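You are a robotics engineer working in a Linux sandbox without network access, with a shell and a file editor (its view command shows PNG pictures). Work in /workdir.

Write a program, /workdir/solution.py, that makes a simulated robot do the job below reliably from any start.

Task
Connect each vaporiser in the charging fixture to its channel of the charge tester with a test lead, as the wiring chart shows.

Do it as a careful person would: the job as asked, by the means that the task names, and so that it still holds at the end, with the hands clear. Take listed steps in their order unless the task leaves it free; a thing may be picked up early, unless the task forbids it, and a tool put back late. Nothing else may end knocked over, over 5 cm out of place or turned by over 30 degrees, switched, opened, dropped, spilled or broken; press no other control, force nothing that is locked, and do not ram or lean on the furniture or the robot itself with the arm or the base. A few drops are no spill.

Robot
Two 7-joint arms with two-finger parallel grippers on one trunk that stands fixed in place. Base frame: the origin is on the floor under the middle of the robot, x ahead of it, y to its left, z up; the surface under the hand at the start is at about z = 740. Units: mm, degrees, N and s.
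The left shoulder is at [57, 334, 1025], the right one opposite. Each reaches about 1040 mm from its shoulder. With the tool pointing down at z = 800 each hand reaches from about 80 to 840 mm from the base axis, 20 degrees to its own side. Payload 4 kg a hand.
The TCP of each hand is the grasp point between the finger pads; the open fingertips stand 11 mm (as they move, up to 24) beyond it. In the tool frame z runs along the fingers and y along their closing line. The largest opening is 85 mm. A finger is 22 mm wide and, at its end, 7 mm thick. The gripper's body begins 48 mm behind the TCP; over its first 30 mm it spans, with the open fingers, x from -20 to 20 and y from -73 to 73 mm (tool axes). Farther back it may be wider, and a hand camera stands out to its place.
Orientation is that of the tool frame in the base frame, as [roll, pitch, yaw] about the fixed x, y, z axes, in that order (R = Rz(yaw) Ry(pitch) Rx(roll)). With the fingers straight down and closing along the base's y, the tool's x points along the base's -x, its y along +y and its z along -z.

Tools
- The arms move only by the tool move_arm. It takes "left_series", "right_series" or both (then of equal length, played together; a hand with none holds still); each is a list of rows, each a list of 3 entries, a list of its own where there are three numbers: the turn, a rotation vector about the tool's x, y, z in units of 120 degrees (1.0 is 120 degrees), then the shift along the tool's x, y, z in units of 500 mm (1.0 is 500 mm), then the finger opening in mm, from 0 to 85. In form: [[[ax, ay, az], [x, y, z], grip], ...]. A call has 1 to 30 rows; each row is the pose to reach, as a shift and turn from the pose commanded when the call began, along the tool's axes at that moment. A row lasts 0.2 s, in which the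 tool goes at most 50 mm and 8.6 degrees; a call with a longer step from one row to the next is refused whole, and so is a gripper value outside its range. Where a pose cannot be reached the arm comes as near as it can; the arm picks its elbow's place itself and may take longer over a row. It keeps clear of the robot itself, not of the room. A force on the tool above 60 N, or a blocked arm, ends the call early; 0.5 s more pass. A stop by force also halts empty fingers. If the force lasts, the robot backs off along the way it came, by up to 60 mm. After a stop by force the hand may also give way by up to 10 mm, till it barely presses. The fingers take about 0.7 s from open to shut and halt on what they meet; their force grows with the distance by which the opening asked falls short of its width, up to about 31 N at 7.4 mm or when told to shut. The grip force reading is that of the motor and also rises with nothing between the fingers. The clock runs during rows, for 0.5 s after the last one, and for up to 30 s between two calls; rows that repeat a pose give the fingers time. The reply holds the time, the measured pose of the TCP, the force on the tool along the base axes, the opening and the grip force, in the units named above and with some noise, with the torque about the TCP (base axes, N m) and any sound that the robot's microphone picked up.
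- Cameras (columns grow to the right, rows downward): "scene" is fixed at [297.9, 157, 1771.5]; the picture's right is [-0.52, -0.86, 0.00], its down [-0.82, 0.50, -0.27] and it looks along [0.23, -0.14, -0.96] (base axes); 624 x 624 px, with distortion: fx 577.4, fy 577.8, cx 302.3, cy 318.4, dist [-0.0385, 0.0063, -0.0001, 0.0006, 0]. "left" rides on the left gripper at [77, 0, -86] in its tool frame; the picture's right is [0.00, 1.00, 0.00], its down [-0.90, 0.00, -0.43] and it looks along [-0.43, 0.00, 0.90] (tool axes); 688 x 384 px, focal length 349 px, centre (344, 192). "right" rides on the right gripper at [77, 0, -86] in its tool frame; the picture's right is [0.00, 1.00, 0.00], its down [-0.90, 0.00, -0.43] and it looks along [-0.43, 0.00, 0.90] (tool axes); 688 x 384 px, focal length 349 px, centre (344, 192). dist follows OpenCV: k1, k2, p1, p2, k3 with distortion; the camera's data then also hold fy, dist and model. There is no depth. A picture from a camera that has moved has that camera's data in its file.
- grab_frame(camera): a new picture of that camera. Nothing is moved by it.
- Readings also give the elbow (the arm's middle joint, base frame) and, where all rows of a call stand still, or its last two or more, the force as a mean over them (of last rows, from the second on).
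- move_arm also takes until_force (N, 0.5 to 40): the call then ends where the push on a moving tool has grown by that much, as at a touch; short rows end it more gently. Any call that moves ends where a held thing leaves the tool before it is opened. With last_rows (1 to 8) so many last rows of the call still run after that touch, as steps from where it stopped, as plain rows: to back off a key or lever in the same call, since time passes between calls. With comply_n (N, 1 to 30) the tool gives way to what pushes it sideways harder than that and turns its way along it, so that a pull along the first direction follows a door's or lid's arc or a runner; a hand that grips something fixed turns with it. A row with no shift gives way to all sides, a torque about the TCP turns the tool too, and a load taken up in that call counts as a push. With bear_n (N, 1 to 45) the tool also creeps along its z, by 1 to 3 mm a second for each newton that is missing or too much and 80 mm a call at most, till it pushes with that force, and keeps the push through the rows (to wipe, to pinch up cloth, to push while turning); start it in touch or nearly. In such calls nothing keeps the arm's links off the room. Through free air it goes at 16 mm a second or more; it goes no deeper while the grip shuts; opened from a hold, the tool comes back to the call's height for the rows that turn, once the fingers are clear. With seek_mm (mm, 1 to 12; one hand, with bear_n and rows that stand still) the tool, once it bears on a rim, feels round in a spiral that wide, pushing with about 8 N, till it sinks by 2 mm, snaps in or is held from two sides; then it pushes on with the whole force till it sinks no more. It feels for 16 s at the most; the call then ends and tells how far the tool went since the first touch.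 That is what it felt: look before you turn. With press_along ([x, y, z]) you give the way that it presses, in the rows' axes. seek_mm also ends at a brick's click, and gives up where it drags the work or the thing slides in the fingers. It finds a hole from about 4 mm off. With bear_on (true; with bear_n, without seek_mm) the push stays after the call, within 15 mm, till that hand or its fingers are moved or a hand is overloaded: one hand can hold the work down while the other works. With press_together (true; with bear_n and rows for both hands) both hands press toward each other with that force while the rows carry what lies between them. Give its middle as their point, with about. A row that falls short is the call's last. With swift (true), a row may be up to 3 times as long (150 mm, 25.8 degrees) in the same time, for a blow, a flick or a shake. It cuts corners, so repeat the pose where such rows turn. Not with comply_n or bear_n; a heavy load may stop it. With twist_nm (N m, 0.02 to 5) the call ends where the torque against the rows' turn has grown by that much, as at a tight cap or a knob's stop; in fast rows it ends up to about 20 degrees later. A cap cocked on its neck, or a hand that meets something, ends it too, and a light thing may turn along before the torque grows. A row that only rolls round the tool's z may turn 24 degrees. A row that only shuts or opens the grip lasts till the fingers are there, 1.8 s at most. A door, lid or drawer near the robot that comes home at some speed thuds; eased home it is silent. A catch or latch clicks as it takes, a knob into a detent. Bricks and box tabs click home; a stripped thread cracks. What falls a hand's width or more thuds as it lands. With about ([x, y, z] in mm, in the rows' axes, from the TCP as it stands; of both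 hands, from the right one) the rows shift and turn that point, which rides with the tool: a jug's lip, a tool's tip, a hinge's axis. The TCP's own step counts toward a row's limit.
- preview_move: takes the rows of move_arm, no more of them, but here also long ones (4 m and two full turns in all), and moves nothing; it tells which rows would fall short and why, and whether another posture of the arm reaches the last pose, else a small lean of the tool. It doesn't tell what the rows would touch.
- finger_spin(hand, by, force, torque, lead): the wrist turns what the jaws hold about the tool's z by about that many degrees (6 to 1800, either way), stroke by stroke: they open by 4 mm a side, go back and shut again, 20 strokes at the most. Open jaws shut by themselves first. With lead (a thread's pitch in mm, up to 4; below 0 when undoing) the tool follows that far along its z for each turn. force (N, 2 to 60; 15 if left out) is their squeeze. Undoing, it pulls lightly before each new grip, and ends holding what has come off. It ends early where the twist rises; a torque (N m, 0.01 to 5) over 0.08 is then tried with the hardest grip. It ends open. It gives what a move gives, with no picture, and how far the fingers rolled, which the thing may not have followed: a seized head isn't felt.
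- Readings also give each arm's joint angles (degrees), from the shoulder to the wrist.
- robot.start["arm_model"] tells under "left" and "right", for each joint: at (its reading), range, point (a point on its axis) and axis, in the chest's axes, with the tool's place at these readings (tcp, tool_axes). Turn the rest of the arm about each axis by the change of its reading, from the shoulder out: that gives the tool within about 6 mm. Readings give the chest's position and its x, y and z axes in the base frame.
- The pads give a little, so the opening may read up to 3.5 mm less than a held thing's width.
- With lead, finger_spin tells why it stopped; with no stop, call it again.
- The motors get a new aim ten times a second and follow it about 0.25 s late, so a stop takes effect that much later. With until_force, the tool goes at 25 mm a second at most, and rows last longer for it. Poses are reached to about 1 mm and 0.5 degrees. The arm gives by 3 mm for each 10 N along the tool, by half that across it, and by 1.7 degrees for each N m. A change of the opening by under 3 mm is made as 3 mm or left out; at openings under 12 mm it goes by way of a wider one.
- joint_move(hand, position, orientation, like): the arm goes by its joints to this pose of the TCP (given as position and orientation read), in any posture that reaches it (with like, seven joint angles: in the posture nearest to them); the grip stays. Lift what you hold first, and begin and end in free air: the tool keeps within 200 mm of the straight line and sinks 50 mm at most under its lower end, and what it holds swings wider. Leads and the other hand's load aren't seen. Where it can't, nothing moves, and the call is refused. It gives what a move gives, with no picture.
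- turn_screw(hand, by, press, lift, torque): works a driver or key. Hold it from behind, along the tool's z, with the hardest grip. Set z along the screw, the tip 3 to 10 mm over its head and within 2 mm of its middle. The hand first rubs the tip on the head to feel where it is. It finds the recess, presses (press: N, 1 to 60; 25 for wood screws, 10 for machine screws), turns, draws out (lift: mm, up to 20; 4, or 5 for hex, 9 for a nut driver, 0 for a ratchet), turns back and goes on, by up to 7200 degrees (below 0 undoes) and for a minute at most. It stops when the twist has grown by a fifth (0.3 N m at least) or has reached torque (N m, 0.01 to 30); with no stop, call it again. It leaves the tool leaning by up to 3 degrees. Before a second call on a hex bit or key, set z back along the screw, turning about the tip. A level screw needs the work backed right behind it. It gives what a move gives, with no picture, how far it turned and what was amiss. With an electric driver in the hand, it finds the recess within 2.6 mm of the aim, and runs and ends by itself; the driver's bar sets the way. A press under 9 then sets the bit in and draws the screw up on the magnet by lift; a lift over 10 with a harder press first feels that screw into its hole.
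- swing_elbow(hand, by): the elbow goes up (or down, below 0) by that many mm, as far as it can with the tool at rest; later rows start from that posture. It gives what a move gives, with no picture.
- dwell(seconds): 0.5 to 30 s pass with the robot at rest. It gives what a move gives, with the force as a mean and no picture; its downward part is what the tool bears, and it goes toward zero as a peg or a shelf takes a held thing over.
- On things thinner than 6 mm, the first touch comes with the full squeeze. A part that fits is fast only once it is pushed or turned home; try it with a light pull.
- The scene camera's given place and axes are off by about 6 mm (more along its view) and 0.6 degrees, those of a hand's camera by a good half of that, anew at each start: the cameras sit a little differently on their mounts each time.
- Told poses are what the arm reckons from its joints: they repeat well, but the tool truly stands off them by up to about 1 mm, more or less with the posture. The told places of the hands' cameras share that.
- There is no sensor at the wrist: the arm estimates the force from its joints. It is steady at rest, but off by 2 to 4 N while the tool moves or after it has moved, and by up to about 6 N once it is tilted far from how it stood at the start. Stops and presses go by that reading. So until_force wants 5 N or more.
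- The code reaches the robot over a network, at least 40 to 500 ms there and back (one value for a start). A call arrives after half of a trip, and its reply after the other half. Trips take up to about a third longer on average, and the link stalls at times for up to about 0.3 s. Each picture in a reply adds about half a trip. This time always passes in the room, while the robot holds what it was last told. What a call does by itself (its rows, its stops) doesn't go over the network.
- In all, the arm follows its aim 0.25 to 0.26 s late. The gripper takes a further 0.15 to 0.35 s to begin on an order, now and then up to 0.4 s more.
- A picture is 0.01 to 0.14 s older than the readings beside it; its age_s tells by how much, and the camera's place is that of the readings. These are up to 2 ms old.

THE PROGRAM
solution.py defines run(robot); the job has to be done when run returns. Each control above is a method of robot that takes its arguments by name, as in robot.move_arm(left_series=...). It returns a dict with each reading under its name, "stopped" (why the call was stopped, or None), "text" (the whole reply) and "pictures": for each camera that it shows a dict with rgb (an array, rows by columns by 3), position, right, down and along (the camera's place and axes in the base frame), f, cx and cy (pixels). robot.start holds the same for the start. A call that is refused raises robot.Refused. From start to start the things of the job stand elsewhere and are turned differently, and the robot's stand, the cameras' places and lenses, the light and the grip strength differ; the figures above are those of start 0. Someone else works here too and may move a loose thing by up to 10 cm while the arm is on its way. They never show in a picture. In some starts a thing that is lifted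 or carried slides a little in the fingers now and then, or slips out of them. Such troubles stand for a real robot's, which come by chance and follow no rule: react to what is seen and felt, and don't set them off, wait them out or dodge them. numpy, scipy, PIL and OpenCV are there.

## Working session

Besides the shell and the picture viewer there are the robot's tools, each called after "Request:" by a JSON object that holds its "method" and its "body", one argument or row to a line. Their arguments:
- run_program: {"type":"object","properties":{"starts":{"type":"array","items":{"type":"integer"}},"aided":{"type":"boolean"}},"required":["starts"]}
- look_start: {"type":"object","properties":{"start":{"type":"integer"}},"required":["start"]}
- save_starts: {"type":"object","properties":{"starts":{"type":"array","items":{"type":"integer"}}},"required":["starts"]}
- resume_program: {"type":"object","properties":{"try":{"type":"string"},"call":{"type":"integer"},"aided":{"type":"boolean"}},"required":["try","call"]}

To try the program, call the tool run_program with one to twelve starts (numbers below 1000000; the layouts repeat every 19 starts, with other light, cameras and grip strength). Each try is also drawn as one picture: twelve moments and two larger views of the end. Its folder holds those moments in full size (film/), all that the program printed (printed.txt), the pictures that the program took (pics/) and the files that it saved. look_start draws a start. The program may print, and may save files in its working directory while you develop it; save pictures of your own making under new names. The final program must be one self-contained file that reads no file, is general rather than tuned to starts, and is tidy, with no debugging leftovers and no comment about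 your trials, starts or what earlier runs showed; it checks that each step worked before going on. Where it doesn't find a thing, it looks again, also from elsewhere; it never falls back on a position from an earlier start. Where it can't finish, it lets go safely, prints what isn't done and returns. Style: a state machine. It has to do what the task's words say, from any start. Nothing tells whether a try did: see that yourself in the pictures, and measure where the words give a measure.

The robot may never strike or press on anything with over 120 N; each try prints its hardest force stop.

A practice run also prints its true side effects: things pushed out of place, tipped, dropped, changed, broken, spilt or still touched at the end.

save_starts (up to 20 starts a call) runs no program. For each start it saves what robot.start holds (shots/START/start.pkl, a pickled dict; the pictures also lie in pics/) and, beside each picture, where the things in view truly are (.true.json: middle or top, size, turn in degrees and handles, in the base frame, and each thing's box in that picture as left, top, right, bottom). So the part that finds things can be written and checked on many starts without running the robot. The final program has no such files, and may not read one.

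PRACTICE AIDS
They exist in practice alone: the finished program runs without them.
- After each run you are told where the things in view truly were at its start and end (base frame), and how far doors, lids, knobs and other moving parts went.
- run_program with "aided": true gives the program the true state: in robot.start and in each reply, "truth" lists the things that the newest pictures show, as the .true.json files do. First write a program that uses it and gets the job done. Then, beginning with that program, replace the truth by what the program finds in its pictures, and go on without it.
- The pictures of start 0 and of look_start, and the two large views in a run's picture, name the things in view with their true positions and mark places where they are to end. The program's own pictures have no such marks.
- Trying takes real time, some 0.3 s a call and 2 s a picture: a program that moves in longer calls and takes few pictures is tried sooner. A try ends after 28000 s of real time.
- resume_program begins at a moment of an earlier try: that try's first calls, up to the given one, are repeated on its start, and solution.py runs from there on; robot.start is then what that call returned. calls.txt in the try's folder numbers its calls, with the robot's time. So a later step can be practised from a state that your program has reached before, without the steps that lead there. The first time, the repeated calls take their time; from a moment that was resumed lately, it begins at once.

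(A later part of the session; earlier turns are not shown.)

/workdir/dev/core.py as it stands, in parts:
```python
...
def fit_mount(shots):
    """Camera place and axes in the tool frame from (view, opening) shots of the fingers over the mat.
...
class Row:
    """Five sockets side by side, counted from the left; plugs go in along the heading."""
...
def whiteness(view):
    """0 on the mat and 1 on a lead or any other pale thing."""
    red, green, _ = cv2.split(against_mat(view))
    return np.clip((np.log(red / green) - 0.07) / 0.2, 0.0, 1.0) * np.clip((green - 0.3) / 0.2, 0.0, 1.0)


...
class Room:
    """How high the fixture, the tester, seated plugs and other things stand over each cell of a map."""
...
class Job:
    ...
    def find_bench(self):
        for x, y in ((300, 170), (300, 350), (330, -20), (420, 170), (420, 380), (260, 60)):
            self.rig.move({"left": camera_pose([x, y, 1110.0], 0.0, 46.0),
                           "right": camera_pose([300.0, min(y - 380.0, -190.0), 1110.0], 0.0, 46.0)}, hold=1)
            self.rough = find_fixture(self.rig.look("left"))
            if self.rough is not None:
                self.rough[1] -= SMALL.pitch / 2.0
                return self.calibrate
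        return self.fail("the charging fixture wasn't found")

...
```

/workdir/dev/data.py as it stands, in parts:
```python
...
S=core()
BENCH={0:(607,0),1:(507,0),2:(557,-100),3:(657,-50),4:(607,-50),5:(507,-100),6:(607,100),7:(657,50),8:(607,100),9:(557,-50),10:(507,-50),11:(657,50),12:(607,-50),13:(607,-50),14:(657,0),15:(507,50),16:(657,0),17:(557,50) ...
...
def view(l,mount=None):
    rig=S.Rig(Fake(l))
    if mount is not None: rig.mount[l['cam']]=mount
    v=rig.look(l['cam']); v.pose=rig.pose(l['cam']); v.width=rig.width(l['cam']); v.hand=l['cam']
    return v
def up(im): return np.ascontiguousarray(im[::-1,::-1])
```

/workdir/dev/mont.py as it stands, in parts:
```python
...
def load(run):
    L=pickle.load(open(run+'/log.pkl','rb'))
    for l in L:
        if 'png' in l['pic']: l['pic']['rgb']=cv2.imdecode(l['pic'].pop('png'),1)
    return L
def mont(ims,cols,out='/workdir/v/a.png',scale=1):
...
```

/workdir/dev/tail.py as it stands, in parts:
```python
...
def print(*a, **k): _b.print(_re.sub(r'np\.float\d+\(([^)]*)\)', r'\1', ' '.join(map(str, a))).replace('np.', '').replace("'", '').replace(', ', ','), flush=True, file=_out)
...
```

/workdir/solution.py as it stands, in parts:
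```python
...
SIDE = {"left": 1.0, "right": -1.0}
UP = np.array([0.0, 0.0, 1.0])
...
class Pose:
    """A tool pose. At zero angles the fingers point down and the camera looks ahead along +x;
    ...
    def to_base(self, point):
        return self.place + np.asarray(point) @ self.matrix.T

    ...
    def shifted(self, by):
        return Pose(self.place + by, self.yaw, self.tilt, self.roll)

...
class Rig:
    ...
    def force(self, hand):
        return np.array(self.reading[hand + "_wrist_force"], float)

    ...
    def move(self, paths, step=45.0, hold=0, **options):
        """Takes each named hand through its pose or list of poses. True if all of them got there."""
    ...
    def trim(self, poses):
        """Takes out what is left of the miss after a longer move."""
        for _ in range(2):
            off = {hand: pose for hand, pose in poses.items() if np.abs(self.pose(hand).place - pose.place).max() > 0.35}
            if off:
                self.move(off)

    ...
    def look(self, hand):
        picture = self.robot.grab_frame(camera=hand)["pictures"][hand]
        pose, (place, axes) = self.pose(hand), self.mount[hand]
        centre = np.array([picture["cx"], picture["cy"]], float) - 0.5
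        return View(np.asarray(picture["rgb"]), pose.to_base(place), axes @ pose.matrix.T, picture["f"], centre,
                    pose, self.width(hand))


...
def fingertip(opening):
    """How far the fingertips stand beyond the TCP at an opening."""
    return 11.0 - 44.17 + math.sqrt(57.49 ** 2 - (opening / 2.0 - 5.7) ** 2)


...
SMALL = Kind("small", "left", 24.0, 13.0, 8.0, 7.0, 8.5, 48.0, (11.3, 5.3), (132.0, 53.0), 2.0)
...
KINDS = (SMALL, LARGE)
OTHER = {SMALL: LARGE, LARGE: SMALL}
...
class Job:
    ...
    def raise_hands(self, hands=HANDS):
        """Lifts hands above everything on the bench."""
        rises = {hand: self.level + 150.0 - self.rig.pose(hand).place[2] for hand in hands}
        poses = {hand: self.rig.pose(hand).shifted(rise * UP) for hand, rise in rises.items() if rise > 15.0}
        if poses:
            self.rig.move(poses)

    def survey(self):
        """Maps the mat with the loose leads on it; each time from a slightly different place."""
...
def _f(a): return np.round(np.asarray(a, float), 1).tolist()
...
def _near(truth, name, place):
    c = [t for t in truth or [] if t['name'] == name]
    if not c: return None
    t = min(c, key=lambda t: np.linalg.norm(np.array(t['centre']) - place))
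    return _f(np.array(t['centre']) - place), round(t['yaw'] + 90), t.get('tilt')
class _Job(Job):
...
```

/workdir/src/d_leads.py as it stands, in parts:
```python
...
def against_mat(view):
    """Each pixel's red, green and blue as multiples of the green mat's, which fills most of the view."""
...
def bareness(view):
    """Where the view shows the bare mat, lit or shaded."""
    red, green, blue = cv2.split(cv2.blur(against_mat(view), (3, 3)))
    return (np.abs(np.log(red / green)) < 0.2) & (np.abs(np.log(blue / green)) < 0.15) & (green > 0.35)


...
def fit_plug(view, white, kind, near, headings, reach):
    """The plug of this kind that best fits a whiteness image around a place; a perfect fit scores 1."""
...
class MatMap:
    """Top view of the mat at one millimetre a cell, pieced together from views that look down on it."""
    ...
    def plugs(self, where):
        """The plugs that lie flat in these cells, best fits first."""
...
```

```bash
cd /workdir && cat src/d_leads.py; sed -n 1,60p src/c_bench.py; cat dev/data.py
```

```text
# ---------------------------------------------------------------- leads on the mat

RELIEF = 9.0            # length of the sleeve behind a plug's body
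CABLE = 3.5
CABLE_LENGTH = 420.0    # from sleeve to sleeve
SPAN = CABLE_LENGTH + 2.0 * RELIEF + (SMALL.length + LARGE.length) / 2.0     # between the plugs of a taut lead


@dataclass(eq=False)
class Plug:
    """A plug lying flat; its place is the middle of its body and its heading that of its nose."""
    kind: Kind
    place: np.ndarray
    heading: float
    score: float = 0.0

    def point(self, ahead, left=0.0):
        return self.place + np.multiply.outer(ahead, unit(self.heading)) + np.multiply.outer(left, unit(self.heading + 90.0))

    @property
    def tail(self):
        return self.point(-self.kind.length / 2.0 - RELIEF)


def unhidden(view):
    """Pixels that the hand's own fingers leave free."""
    tip, half = fingertip(view.opening), view.opening / 2.0
    corners = view.project(view.tool.to_base([[-11, -half, tip], [-11, half, tip], [11, 0, tip]]))
    rows, columns = np.indices(view.rgb.shape[:2])
    return (rows < corners[2, 1] - 4) | ((columns > corners[0, 0] + 1) & (columns < corners[1, 0] - 1))


def against_mat(view):
    """Each pixel's red, green and blue as multiples of the green mat's, which fills most of the view."""
    smooth = cv2.GaussianBlur(view.rgb.astype(np.float32), (0, 0), 0.6) + 6.0
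    middle = smooth[20:240, 190:500].reshape(-1, 3)
    tint = middle[:, 1] / middle[:, 0]
    low, high = np.percentile(tint, [50, 80])
    return smooth / np.median(middle[(tint >= low) & (tint <= high)], axis=0)


def whiteness(view):
    """0 on the mat and 1 on a lead or any other pale thing."""
    red, green, _ = cv2.split(against_mat(view))
    return np.clip((np.log(red / green) - 0.07) / 0.2, 0.0, 1.0) * np.clip((green - 0.3) / 0.2, 0.0, 1.0)


def bareness(view):
    """Where the view shows the bare mat, lit or shaded."""
    red, green, blue = cv2.split(cv2.blur(against_mat(view), (3, 3)))
    return (np.abs(np.log(red / green)) < 0.2) & (np.abs(np.log(blue / green)) < 0.15) & (green > 0.35)


def plug_probes(kind, slant):
    """Points (ahead, left, up, from the body's middle) that must look white (+) or not (-), with weights.
    `slant` is the direction from the camera, in the same axes, per unit of depth."""
    half_length, half_width = kind.length / 2.0, kind.width / 2.0
    swell = 0.36 * kind.height * np.abs(slant)
    long, wide, tip = half_length + swell[0], half_width + swell[1], half_length + kind.nose + abs(slant[0])
    groups = []

    def add(weight, aheads, lefts):
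        points = np.array([(a, side * left, 0.0) for a in aheads for left in lefts for side in (-1.0, 1.0)])
        groups.append(np.c_[points, np.full(len(points), weight / len(points))])

    body = np.linspace(2.0 - half_length, half_length - 2.0, 7)
    add(0.15, body, [0.5 * half_width])
    add(0.3, body, [wide - 1.0])
    add(-0.3, body, [wide + 1.0])
    add(0.12, [1.0 - long], [4.2, half_width - 1.5])
    add(-0.2, [-long - 1.0, -long - 4.0], [4.6, half_width - 1.0])
    add(0.12, -half_length - np.array([3.0, 7.0, 11.0, 14.0]), [0.5])
    add(0.2, [tip - 1.0, tip - 3.5], [1.0, kind.nose_width / 2.0 - 1.5])
    add(-0.16, [tip + 1.0], [1.0, kind.nose_width / 2.0 - 1.5])
    add(-0.08, [tip + 4.0], [0.5])
    return np.concatenate(groups)


def fit_plug(view, white, kind, near, headings, reach):
    """The plug of this kind that best fits a whiteness image around a place; a perfect fit scores 1."""
    def best_of(plug, turns, shifts):
        best = Plug(kind, plug.place, plug.heading, -9.0)
        for heading in plug.heading + turns:
            axes = np.array([unit(heading), unit(heading + 90.0), UP])
            ray = axes @ (plug.place - view.place)
            probes = plug_probes(kind, ray[:2] / -ray[2])
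            places = plug.place + np.array([(a, b, 0.0) for a in shifts for b in shifts]) @ axes
            seen = values_at(white, view.project(places[:, None] + probes[:, :3] @ axes))
            scores = 1.0 - np.abs(seen - (probes[:, 3] > 0)) @ np.abs(probes[:, 3])
            if scores.max() > best.score:
                best = Plug(kind, places[scores.argmax()], heading, scores.max())
        return best

    plug = best_of(Plug(kind, near, 0.0), np.asarray(headings, float), np.arange(-reach, reach + 0.1, 1.0))
    plug = best_of(plug, np.arange(-6.0, 6.1, 2.0), np.arange(-1.5, 1.6, 0.5))
    return best_of(plug, np.arange(-1.5, 1.6, 0.5), np.arange(-0.6, 0.61, 0.2))


def looks_seated(view, plug):
    """Whether a view from above shows a plug's body ending just where it does at this place."""
    white, kind = whiteness(view), plug.kind
    sides = np.array([-1.0, 1.0]) * (kind.width / 2.0 - 1.8)
    body, behind = (np.array([values_at(white, view.project(plug.point(ahead - kind.length / 2.0, sides))) for ahead in aheads])
                    for aheads in ((3.0, 6.0, 9.0), (-2.5, -3.5)))
    return body.mean() > 0.75 and behind.mean(axis=0).min() < 0.5


def fit_held_plug(views, kind, inside, tilt):
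    """How a plug sits in the fingers, from how far it reaches in views over different parts of the mat.
    Returns its middle in the tool frame and the tool's tilt that holds it level; the given ones if that isn't seen."""
    camera, steps = views[0].tool.to_tool(views[0].place), np.arange(0.0, 40.0, 0.25)
    tints = [np.log(red / green) for red, green, _ in (cv2.split(against_mat(view)) for view in views)]
    half, rise = kind.length / 2.0, kind.height / 2.0
    corners = np.array([[half + kind.nose, 0.0, 0.0], [half + kind.nose - 1.8, 0.0, kind.socket[1] / 2.0 - 1.4],
                        [0.5 - half, 0.0, 0.5 - rise]])

    def seen_end(way, lefts):
        points = inside + np.multiply.outer(steps, [-way, 0.0, 0.0])[:, None] + np.multiply.outer(lefts, [0.0, 1.0, 0.0])
        tint = np.min([values_at(image, view.project(view.tool.to_base(points))) for view, image in zip(views, tints)], axis=0)
        end = np.argmax(tint.mean(axis=1) < 0.5 * np.median(tint[:24]))
        return way * steps[end] if abs(tint[end + 6:end + 10].mean()) < 0.09 else np.nan

    def placed(change):
        return inside + [change[0], 0.0, change[1]] + corners @ Pose(inside, 0.0, tilt + change[2]).matrix

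    def misses(change):
        rays = placed(change)[1:] - camera
        ends = inside[0] - camera[0] - rays[:, 0] * (inside[2] - camera[2]) / rays[:, 2]
        return np.r_[(ends - seen) / 0.4, change / [2.0, 2.5, 15.0]]

    seen = np.array([seen_end(1.0, [-1.5, 0.0, 1.5]), seen_end(-1.0, np.array([-1.0, 1.0]) * (kind.width / 2.0 - 2.0))])
    fit = None if np.isnan(seen).any() else optimize.least_squares(misses, np.zeros(3))
    if fit is None or fit.cost > 8.0:
        return inside, tilt
    # A push dips the nose a little. The hand can lean only so far, and then the nose is what has to meet the socket.
    level = np.clip(tilt + fit.x[2] + 1.5, -2.5, 22.0)
    return placed(fit.x)[0] - corners[0] @ Pose(inside, 0.0, level).matrix, level


def disc(width):
    return cv2.getStructuringElement(cv2.MORPH_ELLIPSE, (width, width))


def wider_than(mask, width):
    """The parts of a mask that a disc of this width fits into."""
    return cv2.morphologyEx(mask.astype(np.uint8), cv2.MORPH_OPEN, disc(width)) > 0


class MatMap:
    """Top view of the mat at one millimetre a cell, pieced together from views that look down on it."""

    def __init__(self, views, low, high, level):
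        self.low, self.level = np.array(low, float), level
        cells = np.moveaxis(np.mgrid[low[0]:high[0], low[1]:high[1]], 0, -1)
        self.points = np.dstack([cells, np.full(cells.shape[:2], level + 2.5)])
        self.views, self.whites = views, [whiteness(view) for view in views]
        layers, faults = [], []
        for view, white in zip(views, self.whites):
            red = cv2.GaussianBlur(view.rgb[..., 0].astype(np.float32), (0, 0), 0.6)
            shine = red / (cv2.medianBlur(view.rgb[..., 0].copy(), 31) + 5.0)
            layer = view.sample(np.dstack([white, shine, bareness(view), unhidden(view)]), self.points)
            layers.append(np.nan_to_num(layer))
            faults.append(np.where(layer[..., 3] > 0.99, np.abs(view.project(self.points)[..., 1] - 135.0), np.inf))
        self.source = np.argmin(faults, axis=0)
        self.seen = np.isfinite(np.min(faults, axis=0))
        layer = np.take_along_axis(np.array(layers), self.source[None, ..., None], axis=0)[0] * self.seen[..., None]
        self.white, self.shine, self.bare = layer[..., 0], layer[..., 1], layer[..., 2] > 0.5

    def extent(self):
        """The cells within the mat's outline."""
        joined = ~wider_than(~wider_than(self.bare, 7), 25)
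        outline = cv2.convexHull(max(blobs(joined, 1), key=len).astype(np.int32))
        return cv2.fillConvexPoly(np.zeros(self.bare.shape, np.uint8), outline, 1) > 0

    def at(self, layer, points):
        cells = np.asarray(points)[..., :2] - self.low
        return ndimage.map_coordinates(layer.astype(np.float32, copy=False), [cells[..., 0], cells[..., 1]], order=1)

    def cell(self, points):
        """Index of the cells nearest to these points."""
        return tuple(np.clip(np.round(points[..., :2] - self.low).astype(int), 0, np.array(self.seen.shape) - 1).T)

    def headroom(self, heights, points):
        """The least height of these points over the raised cells of a layer of heights."""
        under = heights[self.cell(points)]
        return np.min(points[:, 2] - self.level - under, where=under > 0.0, initial=np.inf)

    def clutter(self, plug):
        """How high leads lie in each cell, with this plug left out."""
        kind, white = plug.kind, (self.white > 0.5).astype(np.uint8)
        view = self.views[self.source[self.cell(plug.place)]]
        corners = [plug.point(a * (kind.length / 2.0 + RELIEF), b * (kind.width / 2.0 + 1.2)) + c * kind.height / 2.0 * UP
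                   for a, b, c in itertools.product((-1, 1), repeat=3)]
        cells = view.meet(view.project(corners), UP, self.level + 2.5)[:, :2] - self.low
        cv2.fillConvexPoly(white, cv2.convexHull(np.round(16.0 * cells[:, ::-1]).astype(np.int32)), 0, shift=4)
        return np.where(wider_than(white, 9), LARGE.height, CABLE * cv2.medianBlur(white, 3))

    def plugs(self, where):
        """The plugs that lie flat in these cells, best fits first."""
        depth = cv2.distanceTransform(((self.white > 0.5) & self.seen).astype(np.uint8), cv2.DIST_L2, 5)
        depth = cv2.GaussianBlur(depth, (0, 0), 2.0) * where
        peaks = np.argwhere((depth == ndimage.maximum_filter(depth, 9)) & (depth > 4.2) & (depth < 16.0))
        fits = []
        for cell in sorted(map(tuple, peaks), key=lambda cell: -depth[cell])[:40]:
            view, white = self.views[self.source[cell]], self.whites[self.source[cell]]
            near = self.low + cell
            if all(np.linalg.norm(plug.place[:2] - near) > 10.0 or plug.score < 0.75 for plug in fits):
                fits += [fit_plug(view, white, kind, np.r_[near, self.level + kind.height / 2.0], range(0, 360, 10), 6.0)
                         for kind in KINDS]
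        plugs = []
        for plug in sorted(fits, key=lambda plug: -plug.score):
            if plug.score > 0.55 and all(np.linalg.norm(plug.place - other.place) > 12.0 for other in plugs):
                plugs.append(plug)
        return plugs

    def trace(self, plug, ends):
        """Follows every smooth white line from a plug for the length of a cable.
        Returns, for each of the plugs `ends`, the cost of the best way there."""
        stride, turns = 3.0, np.array([0.0, 3.5, -3.5, 8.0, -8.0, 14.0, -14.0, 22.0, -22.0])
        ridge = cv2.GaussianBlur(self.white * np.clip((self.shine - 1.05) / 0.45, 0.3, 1.0), (0, 0), 0.8)
        ridge = np.minimum(ridge / 0.8, 1.0)
        places, headings, costs = plug.tail[None, :2], np.array([plug.heading + 180.0]), np.zeros(1)
        results = np.full(len(ends), np.inf)
        for count in range(1, int((CABLE_LENGTH + 25.0) / stride)):
            parents = np.repeat(np.arange(len(costs)), len(turns))
            turn = np.tile(turns, len(costs))
            headings = headings[parents] + turn
            places = places[parents] + stride * np.c_[np.cos(np.radians(headings)), np.sin(np.radians(headings))]
            costs = costs[parents] + 1.0 - self.at(ridge, places) + (turn / 18.0) ** 2
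            order = np.argsort(costs)[:6000]
            keys = np.round(np.c_[places[order] / 1.2, headings[order] / 6.0]) @ [1e6, 1e3, 1.0]
            keep = order[np.sort(np.unique(keys, return_index=True)[1])[:1200]]
            places, headings, costs = places[keep], headings[keep], costs[keep]
            if count * stride > CABLE_LENGTH - 60.0:
                for k, end in enumerate(ends):
                    gaps = end.tail[:2] - places
                    length = count * stride + gaps @ unit(end.heading)[:2]
                    total = (costs + (np.linalg.norm(gaps, axis=1) / 2.5) ** 2 + (wrap(headings - end.heading) / 20.0) ** 2
                             + 12.0 * np.log1p(((length - CABLE_LENGTH) / 12.0) ** 2))
                    results[k] = min(results[k], total.min())
        return results


# ---------------------------------------------------------------- fixture, tester and chart

@dataclass(frozen=True)
class Kind:
    """A kind of plug with its row of sockets, and the hand that works it."""
    name: str
    hand: str
    length: float        # of the plug's body
    width: float
    height: float
    nose: float          # length of the metal nose
    nose_width: float
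    pitch: float         # between sockets
    socket: tuple        # width and height of a socket's rim
    housing: tuple       # half length and height of what holds the sockets
    setback: float       # the fingers take the body this far behind its middle


SMALL = Kind("small", "left", 24.0, 13.0, 8.0, 7.0, 8.5, 48.0, (11.3, 5.3), (132.0, 53.0), 2.0)
LARGE = Kind("large", "right", 26.0, 17.0, 9.0, 9.0, 12.0, 42.0, (14.5, 6.8), (117.0, 82.0), 4.0)
KINDS = (SMALL, LARGE)
OTHER = {SMALL: LARGE, LARGE: SMALL}
BENCH_HEIGHT = 740.0
SOCKET_HEIGHT = 40.0
SOCKET_SHADE = 1.3      # seen from above, a socket's dark opening appears this far below its axis
LINE = 64
HUES = {"red": 0.0, "yellow": 48.0, "green": 130.0, "blue": 222.0}


@dataclass
class Row:
    """Five sockets side by side, counted from the left; plugs go in along the heading."""
    kind: Kind
    middle: np.ndarray
    heading: float

    def socket(self, index):
        return self.middle + np.multiply.outer(2.0 - np.asarray(index), self.kind.pitch * unit(self.heading + 90.0))

    def patch(self, index, across, up):
        """Points on the face around a socket, as the rows and columns of an upright picture."""
        return self.socket(index) + across[None, :, None] * unit(self.heading - 90.0) + up[:, None, None] * UP

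    @property
    def mat(self):
        return self.middle[2] + SOCKET_SHADE - SOCKET_HEIGHT


def colour_masks(rgb):
    """A mask for each strong colour, once the palest things in the picture are made neutral."""
    smooth = cv2.blur(rgb, (3, 3)).astype(np.float32) / 255.0
    pale = smooth.min(axis=2)
    white = smooth[pale >= np.percentile(pale, 98)].mean(axis=0)
    hue, saturation, value = cv2.split(cv2.cvtColor(smooth * (white.mean() / white), cv2.COLOR_RGB2HSV))
    return {name: (np.abs(wrap(hue - wanted)) < 13.0) & (saturation > 0.48) & (value > 0.2)
            for name, wanted in HUES.items()}


import sys,glob,numpy as np,cv2,importlib.util
sys.path.insert(0,'/workdir/dev')
from mont import load,mont
np.set_printoptions(suppress=True,linewidth=200,precision=2)
def core():
    src=''.join(open(f).read() for f in sorted(glob.glob('/workdir/src/*.py')))
    open('/workdir/dev/core.py','w').write(src)
    import core as c
    return c
S=core()
BENCH={0:(607,0),1:(507,0),2:(557,-100),3:(657,-50),4:(607,-50),5:(507,-100),6:(607,100),7:(657,50),8:(607,100),9:(557,-50),10:(507,-50),11:(657,50),12:(607,-50),13:(607,-50),14:(657,0),15:(507,50),16:(657,0),17:(557,50),18:(657,-50)}
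RUNS={int(r.split('start')[1]):r for r in sorted(glob.glob('/workdir/runs/009_*')+glob.glob('/workdir/runs/010_*')+glob.glob('/workdir/runs/011_*'))}
class Fake:
    def __init__(s,l): s.start=l['state']; s.l=l
    def grab_frame(s,camera): return {'pictures':{camera:s.l['pic']}}
def view(l,mount=None):
    rig=S.Rig(Fake(l))
    if mount is not None: rig.mount[l['cam']]=mount
    v=rig.look(l['cam']); v.pose=rig.pose(l['cam']); v.width=rig.width(l['cam']); v.hand=l['cam']
    return v
def up(im): return np.ascontiguousarray(im[::-1,::-1])
```

```bash
cd /workdir && grep "leads" runs/017_start18/log.txt | cut -c1-260; cat > /tmp/l.py <<'E'
from data import *
import sys
L=load(sys.argv[1])
print([(i,l['tag'],l['cam'][0],l['call']) for i,l in enumerate(L) if l['tag'] in sys.argv[2:]])
E
./py /tmp/l.py runs/017_start18 inspect; cat dev/mont.py
```

```text
    leads [([(480,163,0.99),(453,-293,0.96)],True_),([(551,157,0.97),(587,-293,0.69)],True_),([(422,258,0.97),(416,-198,0.84)],True_),([(629,258,0.97),(605,-198,0.78)],True_)]
    leads [([(479,163,0.99),(453,-293,0.85)],True_),([(574,101,0.99),(537,-347,0.66)],True_),([(593,207,0.96),(544,-182,0.76)],True_),([(422,258,0.97)],False),([(551,158,0.89)],False)]
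    leads [([(574,101,0.98),(537,-347,0.84)],True_),([(593,207,0.96),(543,-182,0.84)],True_),([(479,163,0.94),(453,-293,0.9)],True_),([(390,227,0.92),(415,-147,0.85)],True_),([(550,158,0.87),(587,-294,0.57)],True_)]
    leads [([(574,102,0.98),(537,-346,0.73)],True_),([(551,158,0.97),(587,-295,0.78)],True_),([(390,228,0.93),(415,-148,0.88)],True_),([(480,164,0.82),(453,-293,0.97)],True_)]
    leads [([(551,159,0.98),(580,-285,0.78)],True_),([(390,228,0.92),(415,-148,0.96)],True_),([(480,164,0.81),(453,-293,0.91)],True_)]
    leads [([(391,228,0.92),(415,-148,0.9)],True_),([(480,164,0.82),(453,-293,0.96)],True_)]
    leads [([(390,231,0.93),(417,-149,0.91)],True_)]
[(32, 'inspect', 'l', 110), (33, 'inspect', 'r', 111), (44, 'inspect', 'l', 152), (45, 'inspect', 'r', 153), (46, 'inspect', 'l', 155), (47, 'inspect', 'r', 156), (58, 'inspect', 'l', 197), (59, 'inspect', 'r', 198), (70, 'inspect', 'l', 238), (71, 'inspect', 'r', 239), (82, 'inspect', 'l', 280), (83, 'inspect', 'r', 281), (84, 'inspect', 'l', 283), (85, 'inspect', 'r', 284)]
import sys,pickle,numpy as np,cv2
def load(run):
    L=pickle.load(open(run+'/log.pkl','rb'))
    for l in L:
        if 'png' in l['pic']: l['pic']['rgb']=cv2.imdecode(l['pic'].pop('png'),1)
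    return L
def mont(ims,cols,out='/workdir/v/a.png',scale=1):
    ims=[cv2.resize(i,None,fx=scale,fy=scale,interpolation=cv2.INTER_CUBIC if scale>1 else cv2.INTER_AREA) if scale!=1 else i for i in ims]
    ims=[np.dstack([i]*3) if i.ndim==2 else i for i in ims]
    h=max(i.shape[0] for i in ims);w=max(i.shape[1] for i in ims)
    rows=-(-len(ims)//cols)
    W=np.zeros((h*rows,w*cols,3),np.uint8)
    for k,i in enumerate(ims):
        W[(k//cols)*h:(k//cols)*h+i.shape[0],(k%cols)*w:(k%cols)*w+i.shape[1]]=i
    cv2.imwrite(out,W[...,::-1])
if __name__=='__main__':
    L=load(sys.argv[1])
    idx=eval(sys.argv[2]); cols=int(sys.argv[3]); sc=float(sys.argv[4]) if len(sys.argv)>4 else 1
    ims=[]
    for i in idx:
        im=L[i]['pic']['rgb']
        im=np.ascontiguousarray(im[::-1,::-1] if L[i]['cam']!='scene' else im)
        cv2.putText(im,f"{i} {L[i]['cam']} {L[i]['tag']} c{L[i].get('call','')}",(3,im.shape[0]-6),0,0.45,(255,255,0),1)
        ims.append(im)
    mont(ims,cols,scale=sc)
```

```bash
cd /workdir && python3 dev/mont.py runs/017_start18 "[45,71,83,85]" 2 1
```

```text
(no output)
```

View /workdir/v/a.png

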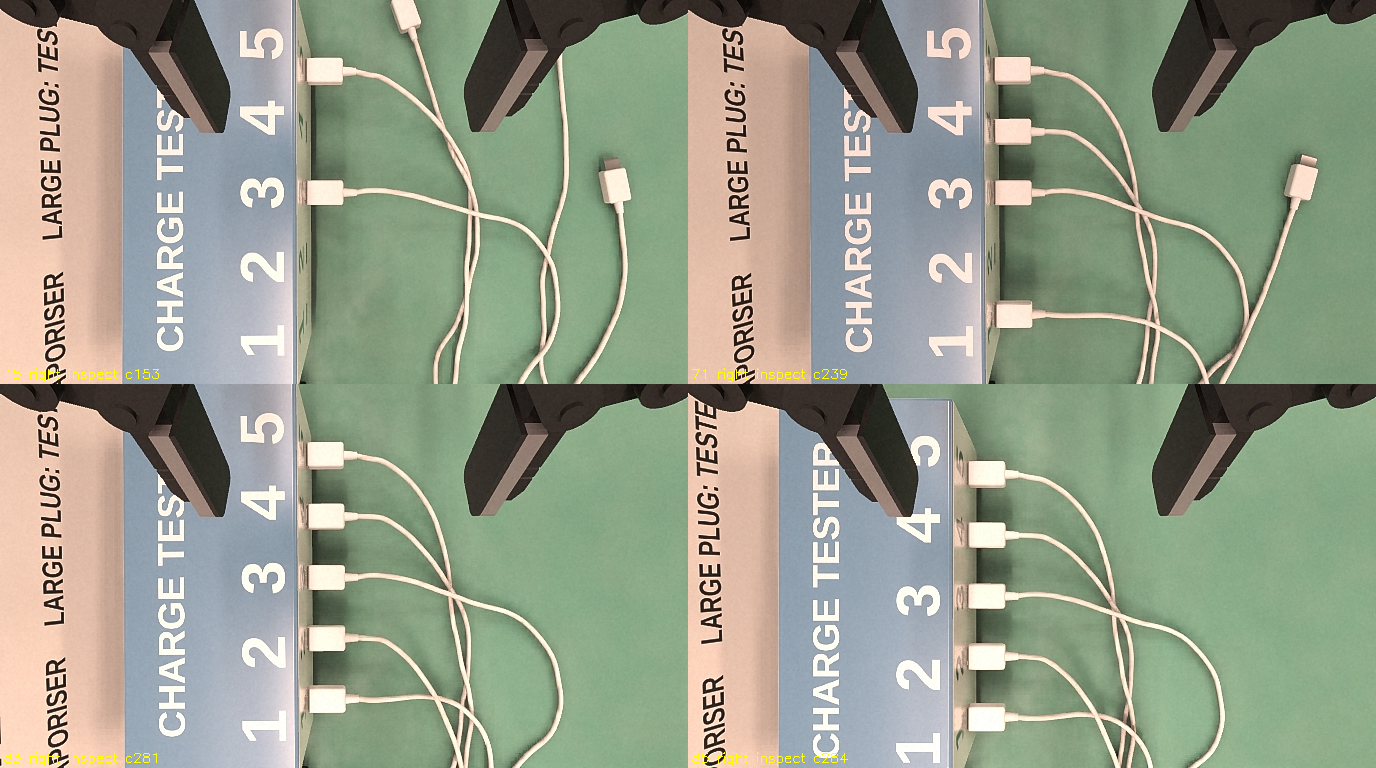

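```bash
cd /workdir && cat > /tmp/w.py <<'E'
from data import *
L=load('runs/017_start18')
idx=[83,71]+[i for i,l in enumerate(L) if l['tag']=='survey' and l['cam']=='right'][:5:2][:2]
ims=[]
for i in idx:
    v=view(L[i]); ims+= [up(v.rgb), up((S.whiteness(v)*255).astype(np.uint8))]
mont(ims,2,scale=0.8)
E
./py /tmp/w.py
```

```text
(no output)
```

View /workdir/v/a.png

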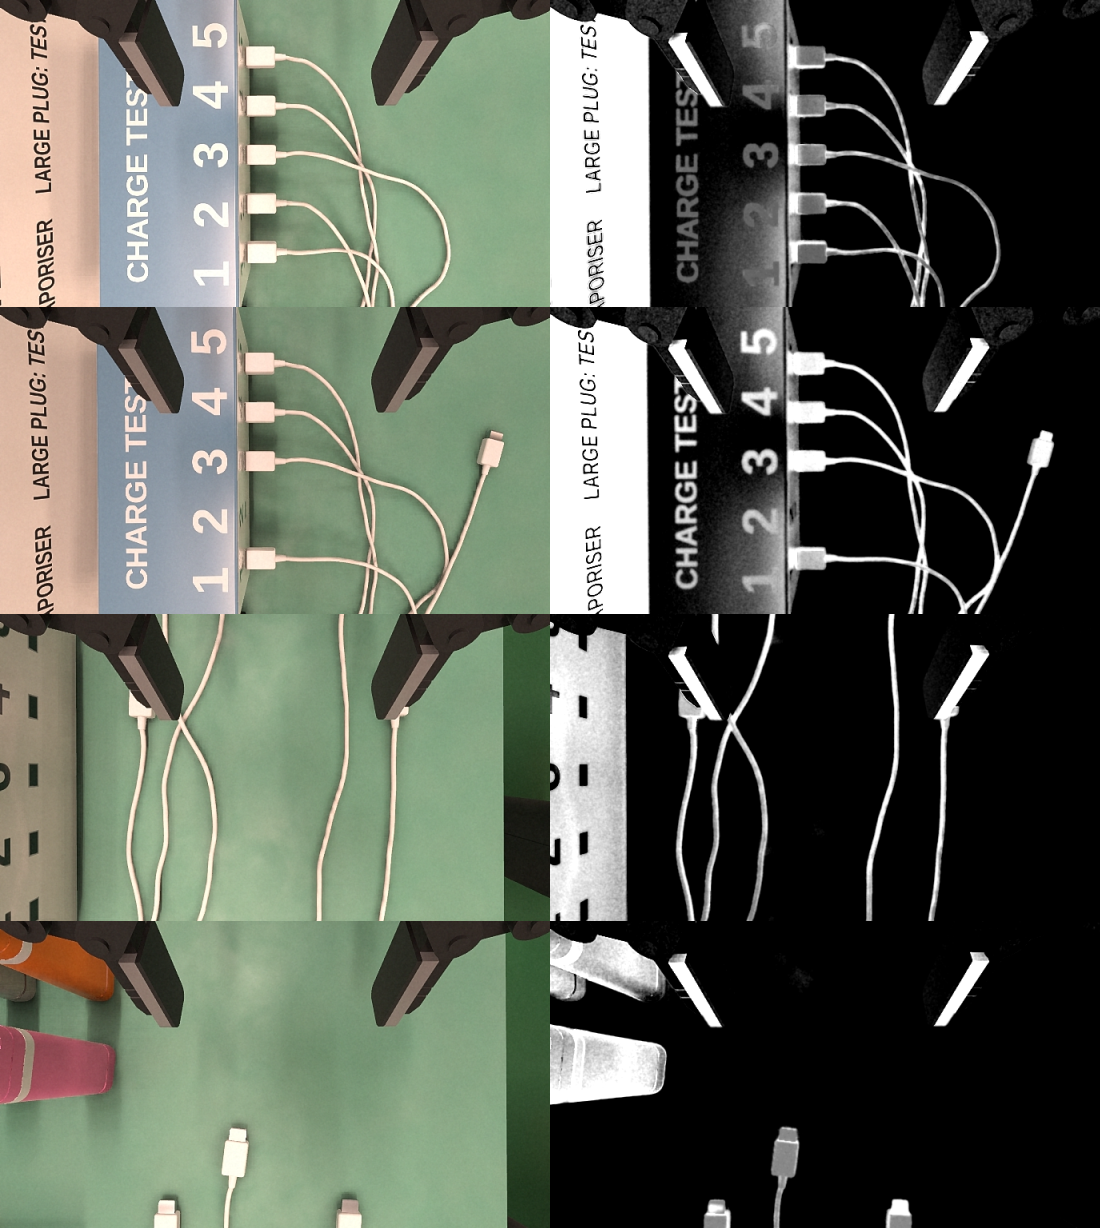

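```bash
cd /workdir && python3 - <<'E'
import re
p='src/d_leads.py'; s=open(p).read()
s=s.replace('''    """0 on the mat and 1 on a lead or any other pale thing."""
    red, green, _ = cv2.split(against_mat(view))
    return np.clip((np.log(red / green) - 0.07) / 0.2, 0.0, 1.0) * np.clip((green - 0.3) / 0.2, 0.0, 1.0)
''','''    """0 on the mat and 1 on a lead or any other pale thing, also where it is so bright that its tint is lost."""
    red, green, _ = cv2.split(against_mat(view))
    pale = np.clip((np.log(red / green) - 0.07) / 0.2, 0.0, 1.0) * np.clip((green - 0.3) / 0.2, 0.0, 1.0)
    glaring = (cv2.GaussianBlur(view.rgb[..., 0].astype(np.float32), (0, 0), 0.6) - 225.0) / 22.0
    return np.maximum(pale, np.minimum(glaring, 1.0))
''')
open(p,'w').write(s)
E
cat > /tmp/ev.py <<'E'
from data import *
import multiprocessing as mp
def mounts(L):
    m={}
    for h in S.HANDS:
        c=[l for l in L if l['tag']=='calibrate' and l['cam']==h]
        if len(c)>=2: m[h]=S.fit_mount([(view(c[-2]),30.0),(view(c[-1]),85.0)])
    return m
def one(r):
    try: L=load(r)
    except Exception as e: return r+' nolog'
    st=int(r.split('start')[1]); F,y0=BENCH[st%19]
    m=mounts(L)
    sv=[l for l in L if l['tag']=='survey'][:6]
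    if len(sv)<6 or len(m)<2: return r+' nosurvey'
    views=[view(l,m[l['cam']]) for l in sv]
    rows={S.SMALL:S.Row(S.SMALL,np.array([F,y0+190,778.7]),0.),S.LARGE:S.Row(S.LARGE,np.array([F,y0-95,778.7]),0.)}
    mid=np.array([F,y0+190.])
    mm=S.MatMap(views,mid-[345,680],mid+[80,210],740.)
    room=S.Room(mm,rows,{k:set() for k in S.KINDS})
    P=mm.plugs(room.floor)
    T=[t for l in sv for t in (l['truth'] or []) if 'plug' in t['name']]
    good=[];bad=[]
    for p in P:
        ok=any(t['name'].startswith(p.kind.name) and np.linalg.norm(np.array(t['centre'])-p.place)<6 for t in T)
        (good if ok else bad).append(round(p.score,2))
    matred=[int(np.percentile(v.rgb[...,0][S.bareness(v)&(S.whiteness(v)<2)],99)) for v in views[2:4]]
    return '%s n=%d min %s bad %s matred %s'%(r,len(good),sorted(good)[:3],bad,matred)
if __name__=='__main__':
    rs=sorted(glob.glob('runs/01[3-9]_*')+glob.glob('runs/02*'))
    with mp.Pool(8) as p:
        for o in p.imap(one,rs): print(o.replace('np.float64','').replace('runs/',''))
E
nproc; time ./py /tmp/ev.py
```

```text
2
013_start1 n=10 min [(0.95), (0.95), (0.96)] bad [] matred [105, 100]
013_start12 n=10 min [(0.94), (0.97), (0.98)] bad [] matred [112, 118]
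013_start14 n=10 min [(0.92), (0.95), (0.96)] bad [] matred [108, 110]
013_start8 n=10 min [(0.75), (0.94), (0.97)] bad [] matred [117, 133]
014_start0 n=10 min [(0.87), (0.95), (0.97)] bad [] matred [109, 104]
014_start1 n=10 min [(0.95), (0.96), (0.96)] bad [] matred [104, 100]
014_start14 n=10 min [(0.92), (0.95), (0.95)] bad [] matred [108, 110]
014_start18 n=9 min [(0.81), (0.92), (0.92)] bad [] matred [133, 241]
015_start14 n=10 min [(0.92), (0.95), (0.95)] bad [] matred [105, 107]
015_start16 n=10 min [(0.83), (0.91), (0.96)] bad [] matred [108, 121]
015_start18 n=9 min [(0.83), (0.91), (0.92)] bad [] matred [124, 159]
015_start4 n=10 min [(0.74), (0.83), (0.91)] bad [] matred [108, 80]
015_start6 n=10 min [(0.92), (0.96), (0.97)] bad [] matred [97, 95]
015_start7 n=10 min [(0.73), (0.82), (0.91)] bad [] matred [98, 102]
016_start19 n=10 min [(0.78), (0.91), (0.93)] bad [] matred [127, 107]
016_start28 n=10 min [(0.92), (0.97), (0.98)] bad [(0.55)] matred [97, 87]
016_start29 n=10 min [(0.81), (0.88), (0.97)] bad [] matred [102, 89]
016_start32 n=10 min [(0.9), (0.93), (0.97)] bad [] matred [107, 99]
016_start34 n=10 min [(0.87), (0.92), (0.93)] bad [] matred [123, 102]
016_start35 n=10 min [(0.77), (0.89), (0.93)] bad [] matred [120, 125]
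017_start11 n=10 min [(0.95), (0.95), (0.96)] bad [] matred [100, 118]
017_start12 n=10 min [(0.94), (0.96), (0.97)] bad [] matred [116, 123]
017_start14 n=10 min [(0.93), (0.94), (0.95)] bad [] matred [99, 113]
017_start18 n=9 min [(0.78), (0.9), (0.93)] bad [] matred [124, 159]
017_start3 n=10 min [(0.87), (0.92), (0.95)] bad [] matred [103, 80]
017_start4 n=10 min [(0.74), (0.82), (0.92)] bad [] matred [108, 80]
017_start6 n=10 min [(0.93), (0.97), (0.97)] bad [] matred [97, 95]
017_start7 n=10 min [(0.73), (0.91), (0.92)] bad [] matred [98, 102]
real	0m28.406s
user	0m51.445s
sys	0m3.652s
```

```bash
cd /workdir && ./py /tmp/l.py runs/017_start7 survey pick | cut -c1-1500; python3 dev/mont.py runs/017_start7 "[30,31,32,33,34,35,36,37,38]" 3 0.65
```

```text
[(8, 'survey', 'l', 20), (9, 'survey', 'r', 21), (10, 'survey', 'l', 23), (11, 'survey', 'r', 24), (12, 'survey', 'l', 26), (13, 'survey', 'r', 27), (14, 'pick', 'r', 29), (15, 'survey', 'l', 46), (16, 'survey', 'r', 47), (17, 'survey', 'l', 49), (18, 'survey', 'r', 50), (19, 'survey', 'l', 52), (20, 'survey', 'r', 53), (21, 'pick', 'l', 55), (22, 'pick', 'r', 56), (23, 'survey', 'l', 77), (24, 'survey', 'r', 78), (25, 'survey', 'l', 80), (26, 'survey', 'r', 81), (27, 'survey', 'l', 83), (28, 'survey', 'r', 84), (29, 'pick', 'l', 86), (30, 'survey', 'l', 98), (31, 'survey', 'r', 99), (32, 'survey', 'l', 101), (33, 'survey', 'r', 102), (34, 'survey', 'l', 104), (35, 'survey', 'r', 105), (36, 'pick', 'r', 107), (37, 'survey', 'l', 125), (38, 'survey', 'r', 126), (39, 'survey', 'l', 128), (40, 'survey', 'r', 129), (41, 'survey', 'l', 131), (42, 'survey', 'r', 132), (43, 'pick', 'l', 134), (44, 'pick', 'r', 135), (49, 'survey', 'l', 171), (50, 'survey', 'r', 172), (51, 'survey', 'l', 174), (52, 'survey', 'r', 175), (53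, 'survey', 'l', 177), (54, 'survey', 'r', 178), (55, 'pick', 'l', 181), (56, 'pick', 'r', 182), (61, 'survey', 'l', 219), (62, 'survey', 'r', 220), (63, 'survey', 'l', 222), (64, 'survey', 'r', 223), (65, 'survey', 'l', 225), (66, 'survey', 'r', 226), (67, 'pick', 'l', 228), (68, 'pick', 'r', 229), (73, 'survey', 'l', 262), (74, 'survey', 'r', 263), (75, 'survey', 'l', 265), (76, 'survey', 'r', 266), (77, 'survey', 'l', 268), (78, 'survey', 'r', 269), (79, 'pick', 
```

View /workdir/v/a.png

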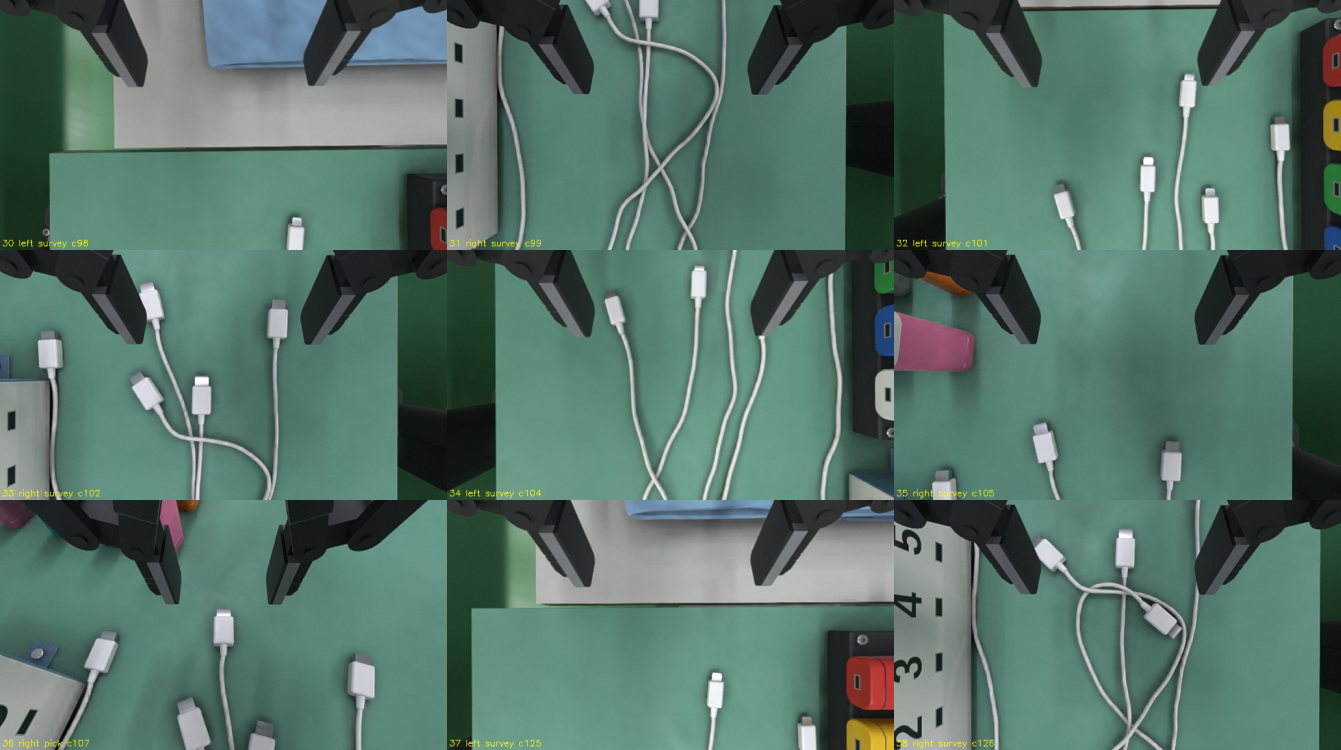

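```bash
cd /workdir && cat >> dev/data.py <<'E'
def mounts(L):
    m={}
    for h in S.HANDS:
        c=[l for l in L if l['tag']=='calibrate' and l['cam']==h]
        if len(c)>=2: m[h]=S.fit_mount([(view(c[-2]),30.0),(view(c[-1]),85.0)])
    return m
def room_of(L,i,st,seated=None,m=None):
    F,y0=BENCH[st%19]; m=m or mounts(L)
    views=[view(l,m[l['cam']]) for l in L[i:i+6]]
    rows={S.SMALL:S.Row(S.SMALL,np.array([F,y0+190,778.7]),0.),S.LARGE:S.Row(S.LARGE,np.array([F,y0-95,778.7]),0.)}
    mid=np.array([F,y0+190.])
    mm=S.MatMap(views,mid-[345,680],mid+[80,210],740.)
    return S.Room(mm,rows,seated or {k:set() for k in S.KINDS})
def show_room(room,plugs=()):
    mm=room.map
    im=np.dstack([mm.white*255,np.maximum(mm.white*255,room.floor*70),np.maximum(mm.white*255,room.heights*2)]).astype(np.uint8)
    for p in plugs:
        c=(p.place[:2]-mm.low); cv2.circle(im,(int(c[1]),int(c[0])),12,(255,0,0) if p.kind is S.SMALL else (255,255,0),1)
    return up(im)
E
cat > /tmp/r.py <<'E'
from data import *
import sys
L=load(sys.argv[1]); st=int(sys.argv[1].split('start')[1]); ims=[]
for i in sys.argv[2:]:
    r=room_of(L,int(i),st); P=r.map.plugs(r.floor); print([(p.kind.name,p.place[:2].round(),round(p.score,2)) for p in P]); ims.append(show_room(r,P))
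mont(ims,1)
E
./py /tmp/r.py runs/017_start7 30 37
```

```text
[('large', array([ 446., -210.]), np.float64(0.99)), ('large', array([ 561., -226.]), np.float64(0.99)), ('small', array([557., 316.]), np.float64(0.97)), ('large', array([ 564., -146.]), np.float64(0.97)), ('large', array([ 653., -182.]), np.float64(0.97)), ('small', array([577., 212.]), np.float64(0.97)), ('large', array([ 515., -141.]), np.float64(0.95)), ('small', array([640., 276.]), np.float64(0.95)), ('small', array([ 646., -301.]), np.float64(0.64))]
[('small', array([441., 234.]), np.float64(0.99)), ('large', array([ 652., -182.]), np.float64(0.98)), ('large', array([ 582., -136.]), np.float64(0.97)), ('small', array([577., 212.]), np.float64(0.96)), ('small', array([640., 276.]), np.float64(0.96)), ('large', array([ 513., -138.]), np.float64(0.96)), ('small', array([558., 316.]), np.float64(0.96)), ('large', array([ 446., -210.]), np.float64(0.94)), ('small', array([520., 240.]), np.float64(0.93)), ('large', array([482., -79.]), np.float64(0.84)), ('small', array([414., 404.]), np.float64(0.63))]
```

View /workdir/v/a.png

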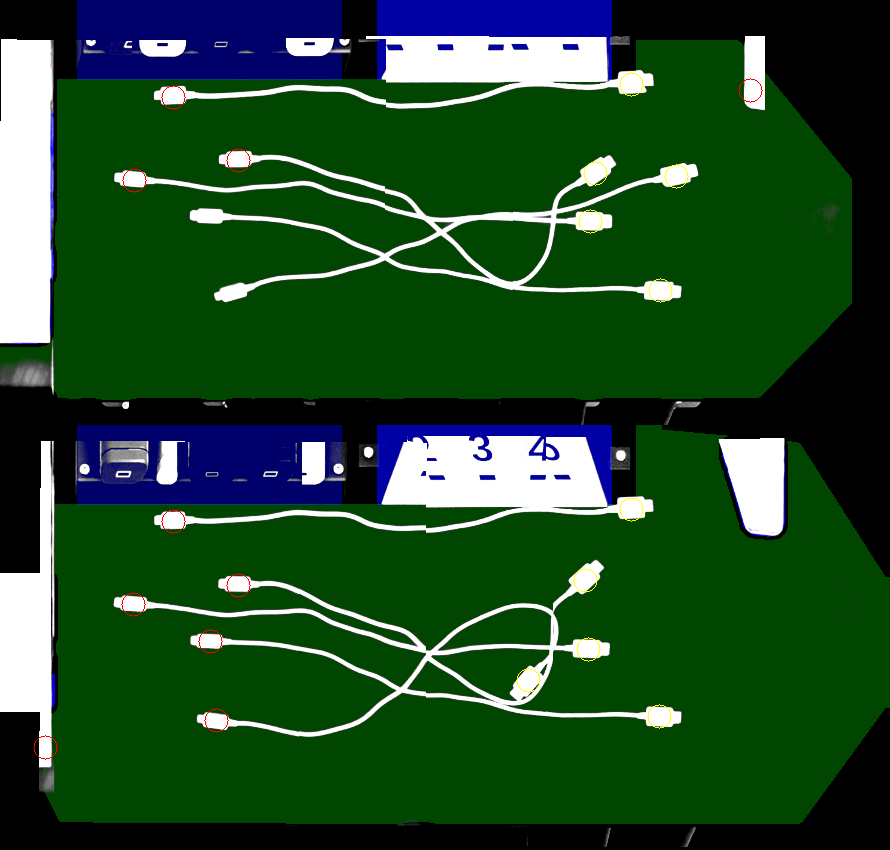

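```bash
cd /workdir && python3 - <<'E'
p='src/d_leads.py'; s=open(p).read()
old=s[s.index("        fits = []\n        for cell in sorted(map(tuple, peaks)"):s.index("        plugs = []\n        for plug in sorted(fits")]
new='''        fits, tried = [], []
        for cell in sorted(map(tuple, peaks), key=lambda cell: -depth[cell]):
            view, white, near = self.views[self.source[cell]], self.whites[self.source[cell]], self.low + cell
            if len(tried) < 60 and all(np.linalg.norm(place - near) > 8.0 for place in tried):
                tried.append(near)
                fits += [fit_plug(view, white, kind, np.r_[near, self.level + kind.height / 2.0], range(0, 360, 10), 6.0)
                         for kind in KINDS]
'''
s=s.replace(old,new); open(p,'w').write(s)
E
./py /tmp/r.py runs/017_start7 30 37 | sed 's/np.float64//g;s/array//g'; time ./py /tmp/ev.py | awk '{print $1,$2,$4,$5,$7,$8,$9}' | column -c 200
cat > dev/rake_tail.py <<'E'
def _rake_test(s):
    R = s.rig.robot; rig = s.rig
    F = s.rows[SMALL].middle[0]
    plugs = [p for p in s.room.map.plugs(s.room.floor) if F - p.place[0] < 50 and p.score > 0.7]
    for p in sorted(plugs, key=lambda p: p.place[0]):
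        hand, other = p.kind.hand, OTHER[p.kind].hand
        s.raise_hands()
        rig.opening[hand] = 0.0
        low = [7.0, 0.0, fingertip(0.0)]
        pose = Pose(p.place, 0.0, 20.0)
        low = min(([x, 0.0, fingertip(0.0)] for x in (-7.0, 7.0)), key=lambda q: pose.to_base(q)[2])
        spot = p.place + [p.kind.width / 2.0 - 3.0, 0.0, p.kind.height / 2.0]
        pose = pose.shifted(spot - pose.to_base(low))
        aside = Pose([pose.place[0] - 120.0, pose.place[1] + 330.0 * SIDE[other], s.level + 200.0], 45.0 * SIDE[other])
        rig.move({hand: [pose.shifted([-30.0, 0.0, 100.0]), pose.shifted([0, 0, 12.0])], other: aside})
        rig.trim({hand: pose.shifted([0, 0, 12.0])})
        R.tag = 'rake0'; rig.look(hand)
        print('plug', p.kind.name, _f(p.place), round(p.heading), 'truth', _near(R.truth, p.kind.name + ' plug', p.place))
        ok = rig.move({hand: pose.shifted(-7.0 * UP)}, step=2.0, until_force=6.0)
        print('  down', ok, _f(rig.pose(hand).place - pose.place), _f(rig.force(hand)))
        now = rig.pose(hand)
        ok = rig.move({hand: now.shifted([-50.0, 0.0, 0.0])}, step=5.0)
        print('  drag', ok, _f(rig.pose(hand).place - pose.place), _f(rig.force(hand)))
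        rig.move({hand: rig.pose(hand).shifted([-10, 0, 50.0])})
        R.tag = 'rake1'; rig.look(hand)
        print('  after', _near(R.truth, p.kind.name + ' plug', p.place - [50, 0, 0]))
    s.survey()
    return None
_Job.choose = _rake_test
E
./build 1 9 16; cat dev/rake_tail.py >> solution.py; grep -n "def fingertip" -A6 src/*.py
```

```text
[('large', ([ 446., -210.]), (0.99)), ('large', ([ 561., -226.]), (0.99)), ('small', ([445., 217.]), (0.98)), ('small', ([557., 316.]), (0.97)), ('large', ([ 564., -146.]), (0.97)), ('large', ([ 653., -182.]), (0.97)), ('small', ([577., 212.]), (0.97)), ('large', ([ 515., -141.]), (0.95)), ('small', ([640., 276.]), (0.95)), ('small', ([520., 240.]), (0.94)), ('small', ([ 647., -301.]), (0.64))]
[('small', ([441., 234.]), (0.99)), ('large', ([ 652., -182.]), (0.98)), ('large', ([ 582., -136.]), (0.97)), ('small', ([577., 212.]), (0.96)), ('small', ([640., 276.]), (0.96)), ('large', ([ 513., -138.]), (0.96)), ('small', ([558., 316.]), (0.96)), ('large', ([ 446., -210.]), (0.94)), ('small', ([520., 240.]), (0.93)), ('large', ([482., -79.]), (0.84)), ('small', ([415., 404.]), (0.62))]
src/b_calib.py:38:def fingertip(opening):
src/b_calib.py-39-    """How far the fingertips stand beyond the TCP at an opening."""
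src/b_calib.py-40-    return 11.0 - 44.17 + math.sqrt(57.49 ** 2 - (opening / 2.0 - 5.7) ** 2)
src/b_calib.py-41-
src/b_calib.py-42-
src/b_calib.py-43-def pad_outline(opening):
src/b_calib.py-44-    """Edges of both finger pads that stand against the background: points, directions, inner points."""
--
src/e_room.py:31:def fingertip_sweep(opening, width):
src/e_room.py-32-    """Points that the ends of the fingers pass over as they shut on a thing of this width."""
src/e_room.py-33-    lefts = np.arange(width / 2.0 + 1.0, opening / 2.0 + FINGER + 0.1, 1.0)
src/e_room.py-34-    return np.array([(x, side * y, fingertip(opening)) for x in (-7.0, -3.5, 0.0, 3.5, 7.0) for y in lefts for side in (-1, 1)])
src/e_room.py-35-
src/e_room.py-36-
src/e_room.py-37-@dataclassbash: column: command not found

real	0m30.699s
user	0m56.091s
sys	0m3.436s
```

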